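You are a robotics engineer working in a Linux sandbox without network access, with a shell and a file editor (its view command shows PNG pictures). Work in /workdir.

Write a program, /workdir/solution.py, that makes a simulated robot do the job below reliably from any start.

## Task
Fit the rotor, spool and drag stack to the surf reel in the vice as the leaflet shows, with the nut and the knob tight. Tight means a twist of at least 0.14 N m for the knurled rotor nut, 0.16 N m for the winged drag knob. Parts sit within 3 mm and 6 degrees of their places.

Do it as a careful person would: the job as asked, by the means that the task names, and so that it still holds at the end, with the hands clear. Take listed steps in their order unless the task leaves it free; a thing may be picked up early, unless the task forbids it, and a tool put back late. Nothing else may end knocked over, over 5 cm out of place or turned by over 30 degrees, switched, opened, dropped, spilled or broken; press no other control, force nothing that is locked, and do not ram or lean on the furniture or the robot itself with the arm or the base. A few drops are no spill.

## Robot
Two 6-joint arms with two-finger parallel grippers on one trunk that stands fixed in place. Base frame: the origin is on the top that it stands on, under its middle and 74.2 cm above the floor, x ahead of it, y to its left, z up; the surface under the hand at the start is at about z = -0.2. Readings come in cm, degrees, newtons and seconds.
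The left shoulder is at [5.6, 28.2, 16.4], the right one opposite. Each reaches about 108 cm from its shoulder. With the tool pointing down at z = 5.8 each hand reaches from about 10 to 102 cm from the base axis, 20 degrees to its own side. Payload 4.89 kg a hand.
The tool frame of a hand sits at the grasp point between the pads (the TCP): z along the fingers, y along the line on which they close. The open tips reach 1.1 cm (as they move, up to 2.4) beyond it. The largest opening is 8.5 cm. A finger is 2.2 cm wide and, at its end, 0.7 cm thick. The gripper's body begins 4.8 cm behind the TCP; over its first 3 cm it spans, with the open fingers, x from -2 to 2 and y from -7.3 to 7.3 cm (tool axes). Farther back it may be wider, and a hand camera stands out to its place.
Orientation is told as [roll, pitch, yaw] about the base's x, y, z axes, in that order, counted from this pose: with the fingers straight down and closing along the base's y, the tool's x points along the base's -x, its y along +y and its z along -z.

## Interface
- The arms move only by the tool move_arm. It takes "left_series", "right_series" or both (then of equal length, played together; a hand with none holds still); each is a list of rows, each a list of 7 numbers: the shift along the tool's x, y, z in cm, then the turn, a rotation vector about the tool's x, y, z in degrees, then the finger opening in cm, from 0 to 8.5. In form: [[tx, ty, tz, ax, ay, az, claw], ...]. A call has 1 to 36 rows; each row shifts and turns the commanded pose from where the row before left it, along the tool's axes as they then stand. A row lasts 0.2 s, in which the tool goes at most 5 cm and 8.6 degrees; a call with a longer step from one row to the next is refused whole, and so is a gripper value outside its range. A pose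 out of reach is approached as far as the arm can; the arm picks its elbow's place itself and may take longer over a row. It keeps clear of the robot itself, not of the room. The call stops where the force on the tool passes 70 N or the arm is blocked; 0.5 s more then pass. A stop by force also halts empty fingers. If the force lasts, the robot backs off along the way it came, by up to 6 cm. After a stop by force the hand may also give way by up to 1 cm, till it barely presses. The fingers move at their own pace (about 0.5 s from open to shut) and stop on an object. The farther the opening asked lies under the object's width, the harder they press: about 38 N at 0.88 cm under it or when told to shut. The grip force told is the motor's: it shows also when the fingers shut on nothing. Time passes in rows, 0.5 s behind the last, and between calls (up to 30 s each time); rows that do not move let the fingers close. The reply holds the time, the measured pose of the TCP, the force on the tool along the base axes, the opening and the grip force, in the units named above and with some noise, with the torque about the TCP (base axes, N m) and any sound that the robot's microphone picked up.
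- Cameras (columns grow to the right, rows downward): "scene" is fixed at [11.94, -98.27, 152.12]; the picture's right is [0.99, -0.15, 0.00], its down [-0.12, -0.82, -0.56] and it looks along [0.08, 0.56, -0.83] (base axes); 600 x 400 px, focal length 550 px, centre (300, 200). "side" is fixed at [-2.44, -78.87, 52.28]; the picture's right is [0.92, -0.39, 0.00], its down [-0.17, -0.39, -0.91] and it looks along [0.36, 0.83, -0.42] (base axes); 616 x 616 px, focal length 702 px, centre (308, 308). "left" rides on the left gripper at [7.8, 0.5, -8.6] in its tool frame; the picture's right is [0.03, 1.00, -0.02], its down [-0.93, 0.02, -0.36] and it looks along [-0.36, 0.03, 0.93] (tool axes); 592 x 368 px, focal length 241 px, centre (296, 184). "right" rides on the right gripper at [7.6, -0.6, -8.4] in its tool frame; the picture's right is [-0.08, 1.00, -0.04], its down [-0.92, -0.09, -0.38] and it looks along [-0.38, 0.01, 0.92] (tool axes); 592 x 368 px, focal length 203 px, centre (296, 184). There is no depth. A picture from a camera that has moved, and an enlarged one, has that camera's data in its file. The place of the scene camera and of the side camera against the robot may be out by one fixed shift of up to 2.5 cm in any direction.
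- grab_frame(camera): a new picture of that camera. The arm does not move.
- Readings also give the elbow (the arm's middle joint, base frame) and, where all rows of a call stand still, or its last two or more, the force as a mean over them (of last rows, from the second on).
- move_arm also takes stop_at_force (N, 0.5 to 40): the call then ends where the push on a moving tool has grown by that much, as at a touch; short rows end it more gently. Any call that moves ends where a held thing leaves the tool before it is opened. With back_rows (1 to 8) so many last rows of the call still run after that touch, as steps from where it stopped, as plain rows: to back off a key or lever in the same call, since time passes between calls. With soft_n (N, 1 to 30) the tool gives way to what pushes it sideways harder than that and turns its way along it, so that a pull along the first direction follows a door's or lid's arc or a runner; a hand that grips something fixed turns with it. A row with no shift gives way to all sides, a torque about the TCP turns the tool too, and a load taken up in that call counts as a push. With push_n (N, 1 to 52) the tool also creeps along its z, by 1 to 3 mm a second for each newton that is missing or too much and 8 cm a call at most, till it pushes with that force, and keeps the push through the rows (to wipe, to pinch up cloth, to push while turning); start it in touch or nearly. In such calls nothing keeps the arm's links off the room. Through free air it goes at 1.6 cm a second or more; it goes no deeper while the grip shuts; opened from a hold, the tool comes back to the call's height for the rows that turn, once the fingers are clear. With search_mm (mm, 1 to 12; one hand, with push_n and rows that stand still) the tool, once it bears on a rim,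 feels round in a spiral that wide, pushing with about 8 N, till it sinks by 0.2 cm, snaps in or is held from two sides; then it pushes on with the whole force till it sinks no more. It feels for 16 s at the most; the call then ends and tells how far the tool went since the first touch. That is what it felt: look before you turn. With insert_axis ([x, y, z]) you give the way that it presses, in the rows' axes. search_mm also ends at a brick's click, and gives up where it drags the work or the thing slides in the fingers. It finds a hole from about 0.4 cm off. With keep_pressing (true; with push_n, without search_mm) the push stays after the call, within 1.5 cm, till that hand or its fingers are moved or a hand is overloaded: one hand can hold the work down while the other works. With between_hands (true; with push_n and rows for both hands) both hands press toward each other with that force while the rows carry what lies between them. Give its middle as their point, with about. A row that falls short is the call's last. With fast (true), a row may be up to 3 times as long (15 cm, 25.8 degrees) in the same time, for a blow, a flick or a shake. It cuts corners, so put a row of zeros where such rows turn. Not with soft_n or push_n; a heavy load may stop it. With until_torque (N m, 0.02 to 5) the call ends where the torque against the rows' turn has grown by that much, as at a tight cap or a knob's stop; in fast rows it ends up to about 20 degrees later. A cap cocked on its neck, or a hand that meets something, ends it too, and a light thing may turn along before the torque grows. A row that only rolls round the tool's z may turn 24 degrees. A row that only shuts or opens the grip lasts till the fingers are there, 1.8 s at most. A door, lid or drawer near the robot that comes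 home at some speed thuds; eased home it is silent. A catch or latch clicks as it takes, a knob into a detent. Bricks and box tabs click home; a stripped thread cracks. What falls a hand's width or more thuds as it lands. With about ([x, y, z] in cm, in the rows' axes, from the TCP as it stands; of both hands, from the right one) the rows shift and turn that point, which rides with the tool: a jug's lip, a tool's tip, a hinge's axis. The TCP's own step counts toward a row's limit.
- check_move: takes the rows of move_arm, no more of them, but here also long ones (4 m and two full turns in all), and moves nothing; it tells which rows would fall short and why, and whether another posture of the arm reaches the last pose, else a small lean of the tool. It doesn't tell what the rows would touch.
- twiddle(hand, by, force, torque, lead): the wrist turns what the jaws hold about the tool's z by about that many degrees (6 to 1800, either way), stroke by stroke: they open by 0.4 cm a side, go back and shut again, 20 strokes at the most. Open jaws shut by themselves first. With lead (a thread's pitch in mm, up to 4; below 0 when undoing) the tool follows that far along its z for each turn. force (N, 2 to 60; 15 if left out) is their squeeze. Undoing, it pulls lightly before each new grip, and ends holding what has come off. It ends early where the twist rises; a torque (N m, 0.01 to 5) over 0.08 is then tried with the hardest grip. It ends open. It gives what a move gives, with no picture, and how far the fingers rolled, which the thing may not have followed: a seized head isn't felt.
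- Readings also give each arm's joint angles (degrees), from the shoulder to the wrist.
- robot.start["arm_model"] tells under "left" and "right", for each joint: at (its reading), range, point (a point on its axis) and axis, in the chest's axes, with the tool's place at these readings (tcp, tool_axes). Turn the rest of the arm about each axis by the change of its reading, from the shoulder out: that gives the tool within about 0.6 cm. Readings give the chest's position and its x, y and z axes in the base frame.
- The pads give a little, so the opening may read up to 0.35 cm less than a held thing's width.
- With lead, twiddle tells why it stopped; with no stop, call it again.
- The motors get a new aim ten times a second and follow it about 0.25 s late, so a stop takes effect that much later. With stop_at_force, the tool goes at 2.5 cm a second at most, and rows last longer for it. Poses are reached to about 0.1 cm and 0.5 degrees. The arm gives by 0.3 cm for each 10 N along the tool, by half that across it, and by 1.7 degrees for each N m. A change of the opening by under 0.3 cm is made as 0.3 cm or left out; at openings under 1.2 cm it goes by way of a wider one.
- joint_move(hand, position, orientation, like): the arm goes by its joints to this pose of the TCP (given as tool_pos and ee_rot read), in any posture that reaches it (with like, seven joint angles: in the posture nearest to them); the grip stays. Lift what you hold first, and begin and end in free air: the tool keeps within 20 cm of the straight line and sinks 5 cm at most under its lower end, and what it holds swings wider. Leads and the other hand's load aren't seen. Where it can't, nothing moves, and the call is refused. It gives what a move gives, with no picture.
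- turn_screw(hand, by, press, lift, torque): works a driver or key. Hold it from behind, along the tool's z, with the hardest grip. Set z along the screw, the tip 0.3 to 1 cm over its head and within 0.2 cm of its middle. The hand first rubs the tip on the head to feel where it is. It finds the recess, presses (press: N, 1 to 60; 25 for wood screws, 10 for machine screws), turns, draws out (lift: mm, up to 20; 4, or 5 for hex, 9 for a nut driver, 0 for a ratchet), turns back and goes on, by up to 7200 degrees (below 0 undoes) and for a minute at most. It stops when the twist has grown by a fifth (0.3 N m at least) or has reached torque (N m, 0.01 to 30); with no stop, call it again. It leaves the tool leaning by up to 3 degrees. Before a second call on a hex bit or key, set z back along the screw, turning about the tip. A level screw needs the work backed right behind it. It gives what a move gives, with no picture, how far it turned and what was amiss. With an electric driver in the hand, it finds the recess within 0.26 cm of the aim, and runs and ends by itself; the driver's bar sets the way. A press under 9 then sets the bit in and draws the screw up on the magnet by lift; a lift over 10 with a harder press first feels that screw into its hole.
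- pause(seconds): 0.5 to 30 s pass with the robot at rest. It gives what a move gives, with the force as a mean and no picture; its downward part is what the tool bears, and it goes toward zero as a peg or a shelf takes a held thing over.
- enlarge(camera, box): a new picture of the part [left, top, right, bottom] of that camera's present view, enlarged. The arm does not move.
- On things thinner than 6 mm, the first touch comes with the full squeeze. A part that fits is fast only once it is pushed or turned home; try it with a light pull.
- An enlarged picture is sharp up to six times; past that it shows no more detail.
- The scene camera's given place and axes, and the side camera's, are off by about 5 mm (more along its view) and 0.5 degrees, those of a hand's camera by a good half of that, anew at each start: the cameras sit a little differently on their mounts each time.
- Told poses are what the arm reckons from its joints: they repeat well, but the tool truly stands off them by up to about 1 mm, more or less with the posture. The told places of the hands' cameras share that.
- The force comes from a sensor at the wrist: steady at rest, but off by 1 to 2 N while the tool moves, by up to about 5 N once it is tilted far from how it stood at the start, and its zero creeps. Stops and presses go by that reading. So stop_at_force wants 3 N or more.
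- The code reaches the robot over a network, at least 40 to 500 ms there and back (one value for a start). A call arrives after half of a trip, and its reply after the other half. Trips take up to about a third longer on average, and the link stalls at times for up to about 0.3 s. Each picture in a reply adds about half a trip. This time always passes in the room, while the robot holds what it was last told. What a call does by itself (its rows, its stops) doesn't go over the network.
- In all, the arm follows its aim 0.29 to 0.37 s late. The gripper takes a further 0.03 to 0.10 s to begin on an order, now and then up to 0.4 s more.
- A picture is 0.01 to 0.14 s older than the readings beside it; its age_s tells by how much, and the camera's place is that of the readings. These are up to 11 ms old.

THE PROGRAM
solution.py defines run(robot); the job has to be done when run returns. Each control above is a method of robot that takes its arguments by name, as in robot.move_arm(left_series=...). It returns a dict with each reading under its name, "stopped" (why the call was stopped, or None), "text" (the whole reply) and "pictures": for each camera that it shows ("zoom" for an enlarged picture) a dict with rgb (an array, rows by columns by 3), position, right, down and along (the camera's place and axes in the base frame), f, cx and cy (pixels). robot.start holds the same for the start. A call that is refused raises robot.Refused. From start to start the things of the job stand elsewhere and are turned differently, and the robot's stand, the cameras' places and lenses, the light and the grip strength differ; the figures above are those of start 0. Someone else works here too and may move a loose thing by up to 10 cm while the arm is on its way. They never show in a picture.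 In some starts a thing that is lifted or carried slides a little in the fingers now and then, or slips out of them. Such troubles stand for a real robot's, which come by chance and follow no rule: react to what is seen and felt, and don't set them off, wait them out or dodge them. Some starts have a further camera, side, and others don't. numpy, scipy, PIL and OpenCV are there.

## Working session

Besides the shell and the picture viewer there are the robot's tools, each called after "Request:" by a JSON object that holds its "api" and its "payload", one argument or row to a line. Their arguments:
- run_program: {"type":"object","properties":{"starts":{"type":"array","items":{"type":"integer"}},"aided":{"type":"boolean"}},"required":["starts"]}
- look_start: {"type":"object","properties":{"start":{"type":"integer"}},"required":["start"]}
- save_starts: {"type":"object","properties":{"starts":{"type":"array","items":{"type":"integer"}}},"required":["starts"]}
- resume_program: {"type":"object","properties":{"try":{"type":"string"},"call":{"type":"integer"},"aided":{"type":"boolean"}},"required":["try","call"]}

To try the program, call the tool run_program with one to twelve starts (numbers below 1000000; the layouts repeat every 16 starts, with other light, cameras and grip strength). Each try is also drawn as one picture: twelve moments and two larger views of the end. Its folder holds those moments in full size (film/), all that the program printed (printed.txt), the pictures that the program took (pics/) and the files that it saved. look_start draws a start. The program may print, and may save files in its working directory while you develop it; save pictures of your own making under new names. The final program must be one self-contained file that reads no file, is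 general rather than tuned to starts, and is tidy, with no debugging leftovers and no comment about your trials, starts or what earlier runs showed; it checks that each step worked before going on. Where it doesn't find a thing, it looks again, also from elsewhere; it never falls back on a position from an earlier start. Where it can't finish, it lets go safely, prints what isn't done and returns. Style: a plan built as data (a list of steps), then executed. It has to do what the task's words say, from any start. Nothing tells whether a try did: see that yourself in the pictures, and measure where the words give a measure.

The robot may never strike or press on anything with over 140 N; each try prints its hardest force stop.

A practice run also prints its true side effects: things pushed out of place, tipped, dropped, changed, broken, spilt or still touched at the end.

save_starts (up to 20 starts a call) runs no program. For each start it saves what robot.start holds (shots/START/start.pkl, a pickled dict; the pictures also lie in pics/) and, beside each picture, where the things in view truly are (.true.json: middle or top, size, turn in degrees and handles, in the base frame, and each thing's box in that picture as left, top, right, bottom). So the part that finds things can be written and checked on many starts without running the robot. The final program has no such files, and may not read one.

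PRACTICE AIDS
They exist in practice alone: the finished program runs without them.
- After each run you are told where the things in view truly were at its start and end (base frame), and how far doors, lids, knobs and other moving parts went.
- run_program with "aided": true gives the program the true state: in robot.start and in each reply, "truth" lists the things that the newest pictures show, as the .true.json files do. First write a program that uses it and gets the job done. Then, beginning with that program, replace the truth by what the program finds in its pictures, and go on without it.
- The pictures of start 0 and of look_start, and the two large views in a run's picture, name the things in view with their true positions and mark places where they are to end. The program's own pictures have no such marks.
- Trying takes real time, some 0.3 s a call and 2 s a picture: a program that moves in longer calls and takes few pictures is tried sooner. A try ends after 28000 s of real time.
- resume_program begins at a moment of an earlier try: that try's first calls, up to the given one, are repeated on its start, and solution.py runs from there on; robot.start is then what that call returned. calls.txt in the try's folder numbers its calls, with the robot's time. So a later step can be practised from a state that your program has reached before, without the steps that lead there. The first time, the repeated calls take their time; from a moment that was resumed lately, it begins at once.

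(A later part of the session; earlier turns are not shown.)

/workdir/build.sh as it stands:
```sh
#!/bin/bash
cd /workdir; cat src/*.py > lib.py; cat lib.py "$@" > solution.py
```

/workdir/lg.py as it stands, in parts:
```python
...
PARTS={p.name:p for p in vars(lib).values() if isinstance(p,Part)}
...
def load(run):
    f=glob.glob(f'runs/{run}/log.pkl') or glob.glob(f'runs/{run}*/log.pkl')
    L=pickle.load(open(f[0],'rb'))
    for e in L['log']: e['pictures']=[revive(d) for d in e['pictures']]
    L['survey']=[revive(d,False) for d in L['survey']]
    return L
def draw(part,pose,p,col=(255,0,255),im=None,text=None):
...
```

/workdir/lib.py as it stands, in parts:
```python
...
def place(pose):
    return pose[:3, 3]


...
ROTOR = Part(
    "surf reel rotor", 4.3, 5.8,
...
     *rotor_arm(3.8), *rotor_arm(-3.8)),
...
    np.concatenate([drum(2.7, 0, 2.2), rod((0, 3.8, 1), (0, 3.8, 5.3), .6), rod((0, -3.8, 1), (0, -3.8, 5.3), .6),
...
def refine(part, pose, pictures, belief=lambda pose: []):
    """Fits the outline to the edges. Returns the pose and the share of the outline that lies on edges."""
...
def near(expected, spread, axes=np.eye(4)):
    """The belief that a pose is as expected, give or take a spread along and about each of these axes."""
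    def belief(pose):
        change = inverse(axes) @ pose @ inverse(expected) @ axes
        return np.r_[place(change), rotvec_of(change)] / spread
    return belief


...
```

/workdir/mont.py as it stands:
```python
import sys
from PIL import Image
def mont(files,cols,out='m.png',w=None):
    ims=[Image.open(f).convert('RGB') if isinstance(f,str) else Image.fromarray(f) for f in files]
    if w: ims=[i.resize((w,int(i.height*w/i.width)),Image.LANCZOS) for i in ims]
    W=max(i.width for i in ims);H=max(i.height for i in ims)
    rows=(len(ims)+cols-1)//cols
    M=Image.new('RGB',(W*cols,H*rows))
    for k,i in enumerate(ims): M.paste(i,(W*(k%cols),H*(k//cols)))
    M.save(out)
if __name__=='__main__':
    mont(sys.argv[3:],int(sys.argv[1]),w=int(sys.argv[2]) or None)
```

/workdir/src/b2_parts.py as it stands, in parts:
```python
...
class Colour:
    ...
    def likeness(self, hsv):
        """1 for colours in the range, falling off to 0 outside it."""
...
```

Request:
{"api": "run_program", "payload": {
  "starts": [3,4],
  "aided": true
}}

```text
start 3: the program ran to its end; ended at 2575 s after 2045 calls; force stops 0; side effects: none; picture: runs/021_start3/film.png
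truly, at the start (base frame, cm): pinion bearing middle [25.9, -11.1, 1.2], turned -91.0 degrees; roller clutch middle [40.3, -39.0, 0.4], turned -4.0 degrees; clutch hood middle [30.5, -35.4, 0.5], turned -11.0 degrees; surf reel rotor middle [15.0, -20.9, 2.5], turned 0.0 degrees; click wheel middle [47.9, 35.0, 0.0], turned 94.0 degrees; surf reel spool middle [18.8, -1.8, 1.7], turned 171.0 degrees; carbon drag disc middle [32.1, 14.3, 1.2], turned -72.0 degrees; steel drag disc middle [31.6, 20.8, 1.2], turned 86.0 degrees; carbon drag disc middle [38.5, 21.5, 1.2], turned -97.0 degrees; bronze drag disc middle [31.0, 27.6, 1.2], turned 82.0 degrees; carbon drag disc middle [39.2, 14.8, 1.2], turned 99.0 degrees; pressure plate middle [38.0, 28.2, 1.5], turned 86.0 degrees; winged drag knob middle [57.3, 24.6, 0.7], turned -77.0 degrees; leaflet middle [60.6, -8.5, 12.8], turned -80.0 degrees
truly, at the end (base frame, cm): pinion bearing middle [31.9, -1.2, 8.6], turned -96.0 degrees; roller clutch middle [31.9, -1.2, 9.7], turned -6.0 degrees; clutch hood middle [31.8, -1.2, 9.5], turned -32.0 degrees; surf reel rotor middle [32.6, -1.2, 11.8], turned -90.0 degrees; click wheel middle [47.9, 35.0, 0.0], turned 94.0 degrees; surf reel spool middle [18.8, -1.8, 1.7], turned 171.0 degrees; carbon drag disc middle [32.1, 14.3, 1.2], turned -72.0 degrees; steel drag disc middle [31.6, 20.8, 1.2], turned 86.0 degrees; carbon drag disc middle [38.5, 21.5, 1.2], turned -97.0 degrees; bronze drag disc middle [31.0, 27.6, 1.2], turned 82.0 degrees; carbon drag disc middle [39.2, 14.8, 1.2], turned 99.0 degrees; pressure plate middle [38.0, 28.2, 1.5], turned 86.0 degrees; knurled rotor nut middle [31.8, -1.2, 11.7], turned -177.0 degrees; winged drag knob middle [57.3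, 24.6, 0.7], turned -77.0 degrees; white parts board middle [33.1, -19.0, 0.4], turned -91.0 degrees; white parts board middle [31.9, 20.9, 0.5], turned -85.0 degrees

start 4: the program ran to its end; ended at 1272 s after 808 calls; force stops 0; side effects: none; picture: runs/021_start4/film.png
truly, at the start (base frame, cm): pinion bearing middle [25.7, -15.7, 0.9], turned 153.0 degrees; roller clutch middle [15.1, -2.7, 0.5], turned -168.0 degrees; clutch hood middle [47.2, -26.9, 0.6], turned 70.0 degrees; surf reel rotor middle [43.7, -15.7, 2.9], turned -74.0 degrees; click wheel middle [45.3, 0.2, 0.1], turned 178.0 degrees; surf reel spool middle [30.3, -33.8, 2.7], turned 97.0 degrees; carbon drag disc middle [24.0, 14.6, 1.4], turned 74.0 degrees; steel drag disc middle [24.4, 27.9, 1.4], turned 81.0 degrees; carbon drag disc middle [31.2, 21.1, 1.4], turned -91.0 degrees; bronze drag disc middle [24.2, 21.3, 1.4], turned -93.0 degrees; carbon drag disc middle [31.0, 14.3, 1.4], turned 85.0 degrees; pressure plate middle [31.4, 27.9, 1.6], turned -82.0 degrees; knurled rotor nut middle [44.8, 5.8, 0.4], turned -128.0 degrees; winged drag knob middle [21.9, 0.7, 0.9], turned 31.0 degrees; leaflet middle [59.6, 2.8, 13.0], turned -92.0 degrees; white parts board middle [24.5, 21.3, 0.7], turned -92.0 degrees
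truly, at the end (base frame, cm): pinion bearing middle [29.7, -5.2, 8.7], turned 165.0 degrees; roller clutch middle [29.7, -5.3, 9.9], turned -165.0 degrees; clutch hood middle [29.8, -5.3, 9.6], turned 68.0 degrees; surf reel rotor middle [30.5, -5.2, 11.9], turned -91.0 degrees; click wheel middle [29.7, -5.2, 12.9], turned -155.0 degrees; surf reel spool middle [29.7, -5.3, 13.3], turned -69.0 degrees; carbon drag disc middle [29.7, -5.2, 14.1], turned -17.0 degrees; steel drag disc middle [29.7, -5.2, 13.9], turned 63.0 degrees; carbon drag disc middle [29.7, -5.2, 14.4], turned -97.0 degrees; bronze drag disc middle [29.7, -5.2, 14.2], turned -95.0 degrees; carbon drag disc middle [29.8, -5.2, 13.8], turned 12.0 degrees; pressure plate middle [29.7, -5.2, 14.8], turned -138.0 degrees; knurled rotor nut middle [29.7, -5.2, 11.8], turned 110.0 degrees; winged drag knob middle [29.7, -5.2, 16.3], turned 27.0 degrees
```

```bash
cd /workdir; grep -v '^ *$' runs/021_start3/printed.txt | grep -v -e 'inspect support=0\.[0-4]' | cut -c1-150 | sed 's/  */ /g' | head -120; wc -l runs/021_start*/printed.txt
```

```text
Done: survey the bench.
 [0 c38 t51] gauge x=[ 0.08 -0.27 0.17 0.23 -0.23 0.35] good=1.0 at [31.87 -1.21 16.17] tilt 0.0 yaw 0.0
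 [1 c51 t78] gauge x=[-0.17 0.25 -0.29 -0. 0.3 0.31] good=1.0 at [31.82 -1.23 16.16] tilt 0.0 yaw 0.0
Done: measure the reel.
Done: take stock of the parts.
 [2 c55 t91] inspect support=1.0 colour=0.99 foot=1.21 at [ 25.86 -11.12 0.77] tilt 0.1 yaw -23.7 TRUE [25.9, -11.1] 0.8 tilt 0 yaw -91.0
 [3 c55 t91] grasp cost=0.01 side=left tilt=0.0
 [4 c61 t100] hover support=0.99 colour=0.99 d=[ 0.01 0. -0.03] at [ 25.87 -11.11 0.74] tilt 0.1 yaw -23.7 TRUE [25.9, -11.1] 0.8 tilt 0 yaw -91
 [5 c63 t104] gripped w=2.2 F=[ 0. -0.3 0.1]
 [6 c68 t111] held support=0.98 colour=0.72 d=[-0.01 0.04 0. ] r=[ 0.01 -0.15 -0.19] at [31.84 -1.24 17.13] tilt 0.1 yaw -28.9 TRUE [31.9, -1.2] 1
 [7 c72 t118] down hit=False foot=-0.86 F=[-0.3 0.3 0. ]
 [8 c73 t122] down foot=-7.3 F=[0. 0.4 0.1]
 [9 c76 t125] released at [31.82 -1.23 8.18] tilt 0.0 yaw -29.0 TRUE [31.9, -1.2] 8.2 tilt 0 yaw -96.0
Done: fit the pinion bearing.
 [10 c81 t141] inspect support=0.98 colour=0.99 foot=0.01 at [ 40.37 -38.94 -0.43] tilt 1.2 yaw 0.1 TRUE [40.3, -39.0] -0.4 tilt 0 yaw -4.0
 [11 c81 t141] grasp cost=0.0 side=right tilt=0.0
 [12 c87 t149] hover support=0.98 colour=0.94 d=[-0.01 -0.03 -0. ] at [ 40.35 -38.99 -0.43] tilt 0.2 yaw 0.1 TRUE [40.3, -39.0] -0.4 tilt 0 yaw -4.
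 [13 c89 t153] gripped w=2.75 F=[0. 0.5 0.5]
 [14 c94 t162] held support=0.96 colour=0.89 d=[0.02 0.02 0. ] r=[0.17 0.91 0.01] at [31.92 -1.22 17.22] tilt 0.9 yaw 1.1 TRUE [31.9, -1.2] 17.2 til
 [15 c98 t169] down hit=False foot=-0.88 F=[ 0. 0.2 -0.3]
 [16 c99 t173] down foot=-7.13 F=[ 0.2 -0.1 0.4]
 [17 c102 t177] released at [31.87 -1.21 9.02] tilt 0.0 yaw 1.0 TRUE [31.8, -1.2] 9.0 tilt 0 yaw -3.0
 [18 c105 t185] pressed excess=-0.03 F=[0.1 0.3 0.6]
Done: fit the roller clutch.
 [19 c110 t195] inspect support=0.93 colour=0.99 foot=-0.04 at [ 30.55 -35.39 -0.48] tilt 0.2 yaw 6.1 TRUE [30.5, -35.4] -0.4 tilt 0 yaw -11.0
 [20 c110 t195] grasp cost=0.01 side=right tilt=0.0
 [21 c117 t213] hover support=0.93 colour=0.99 d=[-0. -0.01 0.04] at [ 30.54 -35.4 -0.44] tilt 0.3 yaw 6.4 TRUE [30.5, -35.4] -0.4 tilt 0 yaw -1
 [22 c119 t217] gripped w=3.75 F=[-0.2 0.2 0.2]
 [23 c125 t233] held support=0.96 colour=0.99 d=[-0.01 0.05 -0.04] r=[ 0.12 -0.77 0.31] at [31.85 -1.27 17.21] tilt 0.8 yaw -14.1 TRUE [31.8, -1.3]
 [24 c129 t239] down hit=False foot=-0.76 F=[-0.1 0.3 0.1]
 [25 c130 t244] down foot=-7.59 F=[-0.5 0.6 -0.2]
 [26 c133 t247] released at [31.87 -1.21 8.57] tilt 0.0 yaw -14.0 TRUE [31.8, -1.2] 8.6 tilt 0 yaw -31.0
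 [27 c136 t256] pressed excess=0.03 F=[0.3 1. 0.5]
Done: fit the clutch hood.
 [28 c141 t264] inspect support=0.86 colour=0.99 foot=-0.13 at [ 15.03 -21.57 -0.57] tilt 1.1 yaw 66.7 TRUE [15.0, -20.9] -0.4 tilt 0 yaw 0.0
 [29 c141 t264] grasp cost=0.01 side=right tilt=0.0
 [30 c147 t276] hover support=0.92 colour=0.99 d=[0.04 0.07 0.05] at [ 15.03 -21.54 -0.52] tilt 0.8 yaw 67.2 TRUE [15.0, -20.9] -0.4 tilt 0 yaw 0.0
 [31 c149 t281] gripped w=0.0 F=[ 0.1 0. -0.1]
Trying again: the fingers did not shut squarely on the surf reel rotor.
 [32 c155 t291] inspect support=0.95 colour=0.94 foot=-0.07 at [ 15.41 -21.63 -0.5 ] tilt 0.3 yaw 98.4 TRUE [15.3, -20.9] -0.4 tilt 0 yaw 7.0
 [33 c155 t291] grasp cost=0.97 side=right tilt=40.0
 [34 c161 t305] hover support=0.91 colour=0.99 d=[-0.02 -0.03 0.02] at [ 15.37 -21.67 -0.49] tilt 0.0 yaw 98.3 TRUE [15.3, -20.9] -0.4 tilt 0 yaw 7
 [35 c163 t310] gripped w=0.88 F=[-1.6 -1.3 3.9]
 [36 c168 t319] held support=0.89 colour=0.84 d=[-0.16 0.13 0.01] r=[-0.48 -0.14 -2.28] at [31.91 -1.06 17.05] tilt 2.1 yaw 2.3 TRUE [32.7, -1.2] 1
 [37 c170 t320] held support=0.91 colour=0.83 d=[-0.02 0.05 0.02] r=[-0.3 0.19 -0.61] at [31.9 -1.22 17.15] tilt 0.8 yaw 1.6 TRUE [32.7, -1.3] 1
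 [38 c174 t327] down hit=False foot=-0.81 F=[ 1.8 1.1 -1. ]
 [39 c175 t331] down foot=-7.38 F=[1.4 1.2 1.1]
 [40 c178 t334] released at [31.87 -1.21 8.84] tilt 0.0 yaw 1.0 TRUE [32.6, -1.2] 8.9 tilt 0 yaw -90.0
 [41 c181 t346] pressed excess=-0.07 F=[-0.1 0.3 0.7]
Done: fit the surf reel rotor.
 [42 c186 t355] inspect support=0.97 colour=0.99 foot=-0.01 at [15.91 5.36 -0.45] tilt 0.5 yaw 21.1 TRUE [15.9, 5.3] -0.4 tilt 0 yaw -37.0
 [43 c186 t355] grasp cost=0.01 side=right tilt=0.0
 [44 c192 t365] hover support=0.99 colour=0.99 d=[0. 0.01 0.03] at [15.92 5.38 -0.42] tilt 0.9 yaw 20.9 TRUE [15.9, 5.3] -0.4 tilt 0 yaw -37.0
 [45 c194 t369] gripped w=2.15 F=[0.3 0.6 0.3]
 [46 c199 t379] held support=0.98 colour=0.99 d=[ 0. -0.09 -0.02] r=[ 0.19 -0.05 0.2 ] at [31.88 -1.25 17.25] tilt 0.2 yaw -118.9 TRUE [31.9, -1.3
 [47 c203 t386] down hit=False foot=-0.77 F=[-0.1 0. -0.3]
 [48 c204 t389] down foot=-4.61 F=[-0.4 -0.6 -0.8]
 [49 c207 t392] released at [31.87 -1.21 11.64] tilt 0.0 yaw -119.0 TRUE [31.8, -1.2] 11.6 tilt 0 yaw -176.0
 [50 c210 t400] pressed excess=-0.09 F=[-0.3 1. 0.6]
Done: fit the knurled rotor nut.
 [51 c219 t418] stroke stopped=False M=0.02 F=[-0.9 -0.5 2.6] dz=-0.04 w=2.2
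 [52 c226 t430] stroke stopped=False M=0.01 F=[1.5 3.4 0.9] dz=-0.06 w=2.2
 [53 c233 t443] stroke stopped=False M=0.01 F=[0.2 4.1 2.1] dz=-0.08 w=2.2
 [54 c240 t456] stroke stopped=False M=0.0 F=[-4.2 0.2 2.8] dz=-0.06 w=2.2
 [55 c247 t468] stroke stopped=False M=-0.04 F=[-0.9 -0.2 2.3] dz=-0.05 w=2.2
 [56 c254 t480] stroke stopped=False M=0.01 F=[ 0.2 -0.5 2.2] dz=-0.05 w=2.2
 [57 c261 t492] stroke stopped=False M=0.01 F=[-0.7 -0.8 2.3] dz=-0.07 w=2.2
 [58 c268 t504] stroke stopped=False M=0.02 F=[-3.1 0.3 3. ] dz=-0.05 w=2.2
 [59 c275 t517] stroke stopped=False M=0.01 F=[-3.8 4. 4.1] dz=-0.07 w=2.2
 [60 c282 t529] stroke stopped=False M=0.01 F=[ 1.2 -5.5 3.1] dz=-0.07 w=2.2
 [61 c289 t541] stroke stopped=False M=0.01 F=[1.1 0. 2.7] dz=-0.05 w=2.2
 [62 c296 t553] stroke stopped=False M=0.0 F=[-0.6 0.1 2.1] dz=-0.05 w=2.2
 [63 c303 t564] stroke stopped=True M=-0.07 F=[ 0. 0.2 -0.5] dz=-0.07 w=2.15
 [64 c305 t566] twist M=0.09 w=2.15
 [65 c307 t568] twist M=0.1 w=2.15
 [66 c309 t570] twist M=0.13 w=2.15
 [67 c311 t573] twist M=0.13 w=2.15
 [68 c313 t575] twist M=0.17 w=2.15
 [69 c315 t577] twist M=0.18 w=2.2
 [70 c317 t579] twist M=0.21 w=2.2
 [71 c319 t582] twist M=0.04 w=2.2
 [72 c321 t584] twist M=0.1 w=2.15
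 [73 c323 t587] twist M=0.16 w=2.15
 [74 c325 t589] twist M=0.19 w=2.15
 [75 c327 t591] twist M=0.24 w=2.2
 [76 c329 t593] twist M=0.19 w=2.2
 [77 c331 t596] twist M=0.13 w=2.2
 [78 c333 t598] twist M=0.06 w=2.2
 [79 c335 t600] twist M=0.09 w=2.15
 [80 c337 t602] twist M=0.13 w=2.15
 [81 c339 t605] twist M=0.16 w=2.2
 [82 c341 t607] twist M=0.16 w=2.2
 [83 c343 t610] twist M=0.05 w=2.2
 [84 c345 t612] twist M=0.12 w=2.15
 [85 c347 t614] twist M=0.19 w=2.15
 [86 c349 t617] twist M=0.2 w=2.15
 [87 c351 t619] twist M=0.13 w=2.2
 [88 c353 t621] twist M=0.13 w=2.2
 [89 c355 t624] twist M=0.04 w=2.2
 [90 c357 t626] twist M=0.07 w=2.15
 [91 c359 t628] twist M=0.08 w=2.15
 [92 c361 t630] twist M=0.15 w=2.2
 [93 c363 t632] twist M=0.16 w=2.2
 [94 c365 t635] twist M=0.1 w=2.2
 [95 c367 t637] twist M=0.06 w=2.15
 [96 c369 t639] twist M=0.17 w=2.15
 [97 c371 t641] twist M=0.22 w=2.15
 [98 c373 t644] twist M=0.21 w=2.2
 [99 c375 t646] twist M=0.14 w=2.2
 [100 c377 t648] twist M=0.04 w=2.2
 [101 c379 t650] twist M=0.07 w=2.15
 [102 c381 t652] twist M=0.09 w=2.15
 [103 c383 t655] twist M=0.16 w=2.15
 [104 c385 t657] twist M=0.11 w=2.2
 [105 c387 t659] twist M=0.08 w=2.2
 [106 c389 t661] twist M=0.09 w=2.2
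 [107 c391 t664] twist M=0.14 w=2.15
 [108 c393 t666] twist M=0.17 w=2.15
 [109 c395 t668] twist M=0.2 w=2.2
 [110 c397 t670] twist M=0.17 w=2.2
  904 runs/021_start3/printed.txt
  258 runs/021_start4/printed.txt
 1162 total
```

```bash
cd /workdir; cat > pr.py <<'EOF'
import sys,re,glob
# compact view of printed.txt: python pr.py RUN [from-word [to-word]]
f=(glob.glob(f'runs/{sys.argv[1]}/printed.txt')+glob.glob(f'runs/{sys.argv[1]}*/printed.txt'))[0]
T=open(f).read()
if len(sys.argv)>2: T=T[T.index(sys.argv[2]):]
if len(sys.argv)>3: T=T[:T.index(sys.argv[3])]
last=None
for l in T.split('\n'):
    l=re.sub(' +',' ',l).strip()
    if not l: continue
    m=re.match(r'\[(\d+) c(\d+) t\d+\] (\w+) ?(.*)',l)
    if not m: print('\n'+l[:170],end='');last=None;continue
    i,c,tag,r=m.groups()
    if tag in('twist','stroke'):
        print((f' |{tag}@{c}' if last!=tag else '')+' '+re.search(r'M=(\S+)',r)[1]+'!'*('True' in r),end='')
    else:
        if tag!='released': r=r.split(' at [')[0]
        print(f' |{i}:{tag}@{c}',r.replace('support=','s').replace('colour=','c'),end='')
    last=tag
print()
EOF
python pr.py 021_start4
```

```text
Done: survey the bench. |0:gauge@38 x=[ 0.26 0.11 -0.24 -0.08 -0.13 -0.1 ] good=1.0 |1:gauge@51 x=[-0.02 -0.06 -0.17 -0.03 -0.15 -0.14] good=1.0
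Done: measure the reel.
Done: take stock of the parts. |2:inspect@55 s0.98 c0.99 foot=0.88 |3:grasp@55 cost=0.47 side=left tilt=0.0 |4:hover@61 s0.98 c0.99 d=[ 0.01 -0.05 -0.04] |5:gripped@63 w=2.21 F=[-0.5 0.7 3.2] |6:held@68 s0.63 c0.56 d=[-0. -0.01 -0. ] r=[-1.04 0.14 -0. ] |7:slid@68 s0.99 c0.94 d=[-0.2 0.08 0.05] r=[ 0.86 -0.95 0.04] |8:held@70 s0.99 c0.96 d=[ 0. -0.01 -0. ] r=[0.29 0.02 0.07] |9:down@74 hit=False foot=-0.81 F=[0. 0.1 0.1] |10:down@75 foot=-7.24 F=[-0.2 0. 0.2] |11:released@78 at [29.72 -5.21 8.26] tilt 0.0 yaw -31.8 TRUE [29.7, -5.2] 8.3 tilt 0 yaw 165.0
Done: fit the pinion bearing. |12:inspect@82 s0.97 c0.99 foot=0.1 |13:grasp@82 cost=0.05 side=left tilt=0.0 |14:hover@88 s1.0 c0.92 d=[ 0.04 0.04 -0.02] |15:gripped@90 w=2.81 F=[-0.2 0.4 0.6] |16:held@95 s0.87 c0.78 d=[0.05 0.08 0.02] r=[0.03 1.04 0.04] |17:down@99 hit=False foot=-0.74 F=[0.2 0.9 0.1] |18:down@100 foot=-7.12 F=[-1. 0.1 -0.3] |19:released@103 at [29.72 -5.21 9.09] tilt 0.0 yaw -1.8 TRUE [29.7, -5.3] 9.1 tilt 1 yaw -165.0 |20:pressed@106 excess=-0.0 F=[-0.3 0.6 0.7]
Done: fit the roller clutch. |21:inspect@112 s0.9 c0.99 foot=0.11 |22:grasp@112 cost=0.01 side=right tilt=0.0 |23:hover@118 s0.9 c0.99 d=[-0.03 -0. 0.04] |24:gripped@120 w=3.8 F=[ 0.1 -0.5 0.6] |25:held@125 s0.86 c0.99 d=[-0.03 -0.08 -0.03] r=[ 0.34 -0.6 -0.23] |26:down@129 hit=False foot=-0.76 F=[-0.1 -0.4 0.3] |27:down@130 foot=-7.62 F=[-0.5 0.1 1.3] |28:released@133 at [29.71 -5.22 8.78] tilt 0.0 yaw -1.8 TRUE [29.7, -5.3] 8.7 tilt 0 yaw 68.0 |29:pressed@136 excess=-0.05 F=[-1.2 -2.2 8.4]
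Done: fit the clutch hood. |30:inspect@141 s0.85 c0.99 foot=0.5 |31:grasp@141 cost=0.11 side=right tilt=0.0 |32:hover@147 s0.86 c0.99 d=[0. 0. 0.02] |33:gripped@149 w=0.89 F=[1.1 0.8 1.6] |34:held@154 s0.85 c0.99 d=[ 0.02 -0.23 0.15] r=[2.67 1.06 0.76] |35:held@156 s0.84 c0.99 d=[-0.03 0.02 0. ] r=[0.12 0.33 0.55] |36:down@160 hit=False foot=-0.87 F=[ 0. -0.9 -0.6] |37:down@161 foot=-7.42 F=[ 0.1 -0.8 1.5] |38:released@164 at [29.71 -5.22 9.05] tilt 0.0 yaw -1.8 TRUE [30.4, -5.2] 9.0 tilt 0 yaw -91.0 |39:pressed@167 excess=-0.15 F=[ 0.3 -0.4 0.6]
Done: fit the surf reel rotor. |40:inspect@172 s0.97 c0.99 foot=0.15 |41:grasp@172 cost=0.06 side=right tilt=0.0 |42:hover@179 s1.0 c0.99 d=[-0.03 -0.01 0.05] |43:gripped@181 w=2.21 F=[ 0.1 -0.2 0.3] |44:held@187 s0.96 c0.99 d=[-0.05 -0.03 -0.03] r=[0.84 0.96 0.76] |45:down@191 hit=False foot=-0.86 F=[ 0.3 -0.2 -0.1] |46:down@192 foot=-4.19 F=[ 0. -0.2 0.5] |47:released@195 at [29.71 -5.22 11.85] tilt 0.0 yaw -91.8 TRUE [29.7, -5.2] 11.7 tilt 0 yaw 122.0 |48:pressed@198 excess=-0.12 F=[ 0.5 -0.4 1.5]
Done: fit the knurled rotor nut. |stroke@207 0.0 -0.01 -0.02 -0.02 -0.02 0.0 0.0 -0.03 -0.01 -0.02 -0.02 -0.02 -0.25! |twist@291 0.08 0.15 0.18 0.21 0.21 0.16 0.13 0.06 0.11 0.17 0.14 0.13 0.08 0.1 0.19 0.18 0.18 0.11 0.07 0.08 0.15 0.16 0.16 0.03 0.12 0.17 0.19 0.18 0.12 0.09 0.07 0.11 0.11 0.15 0.04 0.04 0.15 0.17 0.18 0.16 0.1 0.03 0.1 0.16 0.07 0.08 0.12 0.12 0.2 0.21 0.16 |stroke@398 -0.25! |twist@400 0.15 0.14 0.16 0.17 0.1 0.14 0.14 0.13 0.2 0.22 0.16 0.12 0.06 0.09 0.12 0.13 0.16 0.1 0.14 0.21 0.18 0.19 0.13 0.07 0.08 0.12 0.19 0.16 0.02 0.06 0.18 0.26
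Done: tighten the knurled rotor nut. |146:inspect@468 s1.0 c0.99 foot=0.13 |147:grasp@468 cost=0.13 side=right tilt=0.0 |148:hover@474 s0.97 c0.99 d=[-0. -0.01 0.01] |149:gripped@476 w=2.15 F=[ 1.1 -0.9 0.8] |150:held@481 s0.94 c0.99 d=[-0.04 0.02 -0.02] r=[-0.33 1.22 -0.03] |151:down@485 hit=True foot=-0.36 F=[ 0.3 -0.3 0. ] |152:released@488 at [29.71 -5.22 12.63] tilt 0.0 yaw 43.2 TRUE [29.7, -5.2] 12.5 tilt 0 yaw -155.0 |153:pressed@491 excess=-0.12 F=[ 0.4 -1.1 1.6]
Done: fit the click wheel. |154:inspect@496 s0.93 c0.99 foot=0.87 |155:grasp@496 cost=0.0 side=right tilt=0.0 |156:hover@502 s0.08 c0.99 d=[0.01 0. 0.01]
Trying again: the surf reel spool has been moved. |157:inspect@508 s0.1 c0.94 foot=0.83 |158:inspect@515 s0.93 c0.99 foot=0.92 |159:grasp@515 cost=0.0 side=right tilt=0.0 |160:hover@521 s0.77 c0.99 d=[-0.02 0.02 0.02] |161:gripped@523 w=5.87 F=[ 0.3 -0.8 -0.1] |162:held@528 s0.79 c0.99 d=[-0.04 -0. -0.03] r=[ 0.09 -0.11 0. ] |163:down@532 hit=False foot=-0.79 F=[ 0.4 -1.1 -0.3] |164:down@533 foot=-5.15 F=[ 0.7 -0.8 0.9] |165:released@536 at [29.71 -5.22 11.23] tilt 0.0 yaw -151.8 TRUE [29.7, -5.2] 11.1 tilt 0 yaw -70.0 |166:pressed@539 excess=-0.09 F=[ 0.8 -1. 1. ]
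Done: fit the surf reel spool. |167:inspect@544 s0.94 c0.99 foot=1.78 |168:grasp@544 cost=0.01 side=right tilt=0.0 |169:hover@550 s0.93 c0.99 d=[-0. 0.01 0.02] |170:gripped@552 w=3.23 F=[ 0.5 -0.4 0.5] |171:held@557 s0.85 c0.99 d=[0.03 0.06 0.01] r=[-0.4 -0.62 0.03] |172:down@561 hit=True foot=-0.65 F=[ 0.4 -1. 0.8] |173:released@564 at [29.71 -5.22 13.8 ] tilt 0.0 yaw -61.8 TRUE [29.7, -5.2] 13.7 tilt 0 yaw 12.0
Done: fit the carbon drag disc. |174:inspect@568 s0.95 c0.99 foot=1.75 |175:grasp@568 cost=0.04 side=right tilt=0.0 |176:hover@574 s0.81 c0.99 d=[ 0.02 -0.03 0.02] |177:gripped@576 w=3.27 F=[ 0.6 -0.5 -0.2] |178:held@581 s0.8 c0.99 d=[-0.05 0.06 -0.02] r=[-0.62 -1.38 0.02] |179:down@585 hit=True foot=-0.51 F=[ 0.7 -0.9 1.1] |180:released@588 at [29.71 -5.22 13.95] tilt 0.0 yaw -1.8 TRUE [29.7, -5.2] 13.9 tilt 0 yaw 63.0
Done: fit the steel drag disc. |181:inspect@592 s0.94 c0.99 foot=1.72 |182:grasp@592 cost=0.01 side=right tilt=0.0 |183:hover@598 s0.96 c0.99 d=[-0.01 0.03 0.05] |184:gripped@600 w=3.27 F=[ 0.6 -1.2 0.7] |185:held@605 s0.87 c0.99 d=[ 0.02 0.04 -0. ] r=[ 0.01 -0.88 0.04] |186:down@609 hit=True foot=-0.51 F=[ 1.2 -0.7 0.5] |187:released@612 at [29.71 -5.22 14.1 ] tilt 0.0 yaw -91.8 TRUE [29.7, -5.2] 14.0 tilt 0 yaw -18.0
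Done: fit the carbon drag disc. |188:inspect@616 s0.94 c0.99 foot=1.76 |189:grasp@616 cost=0.02 side=right tilt=0.0 |190:hover@622 s0.95 c0.99 d=[-0.01 -0.01 0.02] |191:gripped@624 w=3.23 F=[ 1.2 -0.6 0.1] |192:held@629 s0.87 c0.99 d=[ 0.01 -0.01 -0.01] r=[ 0.34 -1.26 -0. ] |193:down@633 hit=True foot=-0.59 F=[ 0.9 -0.6 1.6] |194:released@636 at [29.71 -5.22 14.25] tilt 0.0 yaw -1.8 TRUE [29.7, -5.3] 14.2 tilt 0 yaw -95.0
Done: fit the bronze drag disc. |195:inspect@641 s0.89 c0.99 foot=1.67 |196:grasp@641 cost=0.01 side=left tilt=0.0 |197:hover@647 s0.94 c0.99 d=[ 0.03 0.03 -0.01] |198:gripped@649 w=3.27 F=[ 0.6 -0.2 0.8] |199:held@654 s0.85 c0.99 d=[ 0.07 -0.09 0.02] r=[ 0.59 -0.51 -0.24] |200:down@658 hit=True foot=-0.21 F=[ 1.9 -0.1 0.2] |201:searched@659 foot=-0.51 F=[ 4.1 -20.9 3.4] text=None |202:released@662 at [29.72 -5.21 14.26] tilt 0.0 yaw -1.8 TRUE [29.7, -5.2] 14.3 tilt 0 yaw -97.0
Done: fit the carbon drag disc. |203:inspect@666 s0.97 c0.99 foot=1.67 |204:grasp@666 cost=0.02 side=left tilt=0.0 |205:hover@672 s0.95 c0.99 d=[ 0.03 0.04 -0.06] |206:gripped@674 w=3.27 F=[ 1.6 -0.5 1. ] |207:held@679 s0.85 c0.99 d=[0.07 0.04 0.01] r=[-0.4 0.6 0.03] |208:down@683 hit=True foot=-0.41 F=[1.1 0.1 0.2] |209:released@686 at [29.72 -5.21 14.44] tilt 0.0 yaw -1.8 TRUE [29.7, -5.2] 14.5 tilt 0 yaw -138.0 |210:pressed@689 excess=-0.01 F=[ 1.1 -0.8 1.8]
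Done: fit the pressure plate. |211:inspect@694 s0.89 c0.83 foot=0.06 |212:grasp@694 cost=0.48 side=left tilt=10.0 |213:hover@700 s0.88 c0.87 d=[ 0.02 0.04 -0.05] |214:gripped@702 w=0.99 F=[ 0.4 -0.2 5. ] |215:held@707 s0.9 c0.79 d=[ 0.03 -0.03 0.01] r=[ 0.25 -0.63 -0.56] |216:down@711 hit=True foot=-0.54 F=[ 0.8 -0.5 0.3] |217:released@714 at [29.72 -5.21 15.69] tilt 0.0 yaw 28.2 TRUE [29.7, -5.2] 15.7 tilt 0 yaw 27.0
Done: fit the winged drag knob. |stroke@722 0.02 0.03 0.02 0.02 0.02 0.02 0.03 0.02 0.02 0.02 0.01 -0.19! |twist@797 0.16 0.21 0.25 0.28 0.67
Done: tighten the winged drag knob.
Done: take the hands away.
real 1272 s, cpu 40 s
```

```bash
cd /workdir; python lg.py 021_start3 3 500 28 30 32 36
```

```text
(no output)
```

View /workdir/m.png

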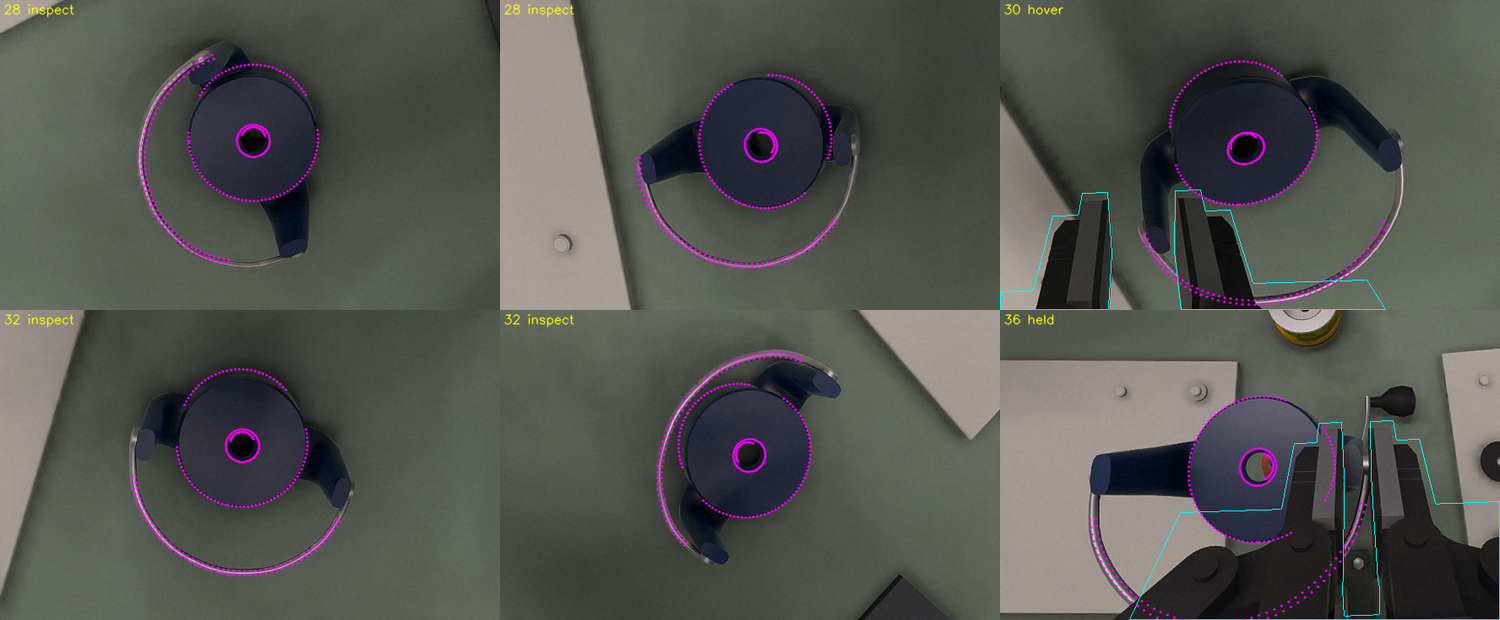

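```bash
cd /workdir; grep -n -A8 '^BAIL' src/b2_parts.py; grep -n -A5 'def rotor_arm' src/b2_parts.py; python - <<'EOF'
from lib import *
print([(type(e).__name__,len(e.points)) for e in ROTOR.edges])
EOF
```

```text
149:BAIL = Flanks(level(np.arange(-75, 76, 3)) @ [[3.84, 0, .65], Y * 4.12, Z] + [.23, 0, 5.19], np.full(3, .07), .02)
150-ROTOR = Part(
151-    "surf reel rotor", 4.3, 5.8,
152-    (ring(2.7, 2.04, FAR), ring(2.68, 0, NEAR), ring(.51, 1.89, NEAR), ring(.68, 2.17), BAIL,
153-     *rotor_arm(3.8), *rotor_arm(-3.8)),
154-    (Band(.58, 2.7, 2.2, BLUE),), tuple(Grip(.89, 4, 4.5, (0, 180), (0, y)) for y in (3.87, -3.87)),
155-    np.concatenate([drum(2.7, 0, 2.2), rod((0, 3.8, 1), (0, 3.8, 5.3), .6), rod((0, -3.8, 1), (0, -3.8, 5.3), .6),
156-                    balls(BAIL.points, .15)]), tuple(range(0, 360, 10)))
157-NUT = Part(
46:def rotor_arm(side):
47-    end = level(np.arange(0, 360, 15)) * [.65, .34, 0] + [0, 3.76 * side, 5.4]
48-    middles = np.linspace([0, 3.72 * side, 2], [0, 3.76 * side, 5.3], 25)
49-    return Flanks(middles, np.linspace([.93, .38, 0], [.65, .34, 0], 25)), curve(end, FAR)
50-
51-
[('Edge', 99), ('Edge', 99), ('Edge', 43), ('Edge', 50), ('Flanks', 51), ('Flanks', 25), ('Edge', 24), ('Flanks', 25), ('Edge', 24)]
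```

```bash
cd /workdir; sed -i 's/\*rotor_arm(3.8), \*rotor_arm(-3.8)/*rotor_arm(1), *rotor_arm(-1)/' src/b2_parts.py; ./build.sh x_trace.py
cat > t22.py <<'EOF'
from off import *
import re
L=load('021_start4');ims=[]
for e in L['log']:
    if e['tag']=='released':
        part=PARTS[e['part']];p=e['pictures'][0];pose,s=refine(part,e['pose'],[p],near(e['pose'],[.02]*3+[.5]*3,e['pose']))
        ims.append(draw(part,pose,p,text=f"{s:.2f} {likeness(part,pose,p):.2f} {place(pose)-place(e['pose'])}"))
mont(ims,5,w=360)
for r in ('021_start3','021_start4'):
    M=load(r)['moves'];print([max(float(re.search(s+r'_grasp_force: (\S+)',m[5])[1]) for m in M if 'grasp_force' in m[5]) for s in('left','right')])
print([m[5][-420:] for m in L['moves'] if 'search_mm' in m[3]])
EOF
python t22.py
```

```text
[35.4, 35.8]
[31.5, 31.8]
[", -0.34, 4.03]\nright_moment: [-0.03, 0.47, 0.19]\nright_grip_width: 4.22\nright_grasp_force: 0.1\nright_joint angles: [0.3, -10.2, 0.0, 40.2, 110.2, 90.1, 0.0]\nright_elbow: [-1.49, -41.3, 58.21]\nleft joints allow a turn about the tool's z of: [80.0, -260.0]\nthe left tool went since the first touch: [0.0, 0.12, 0.02]\nchest position: [0.02, 0.02, 16.4]\nchest axes: [[1.0, 0.0, 0.0], [0.0, 1.0, 0.0001], [0.0, -0.0001, 1.0]]"]
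```

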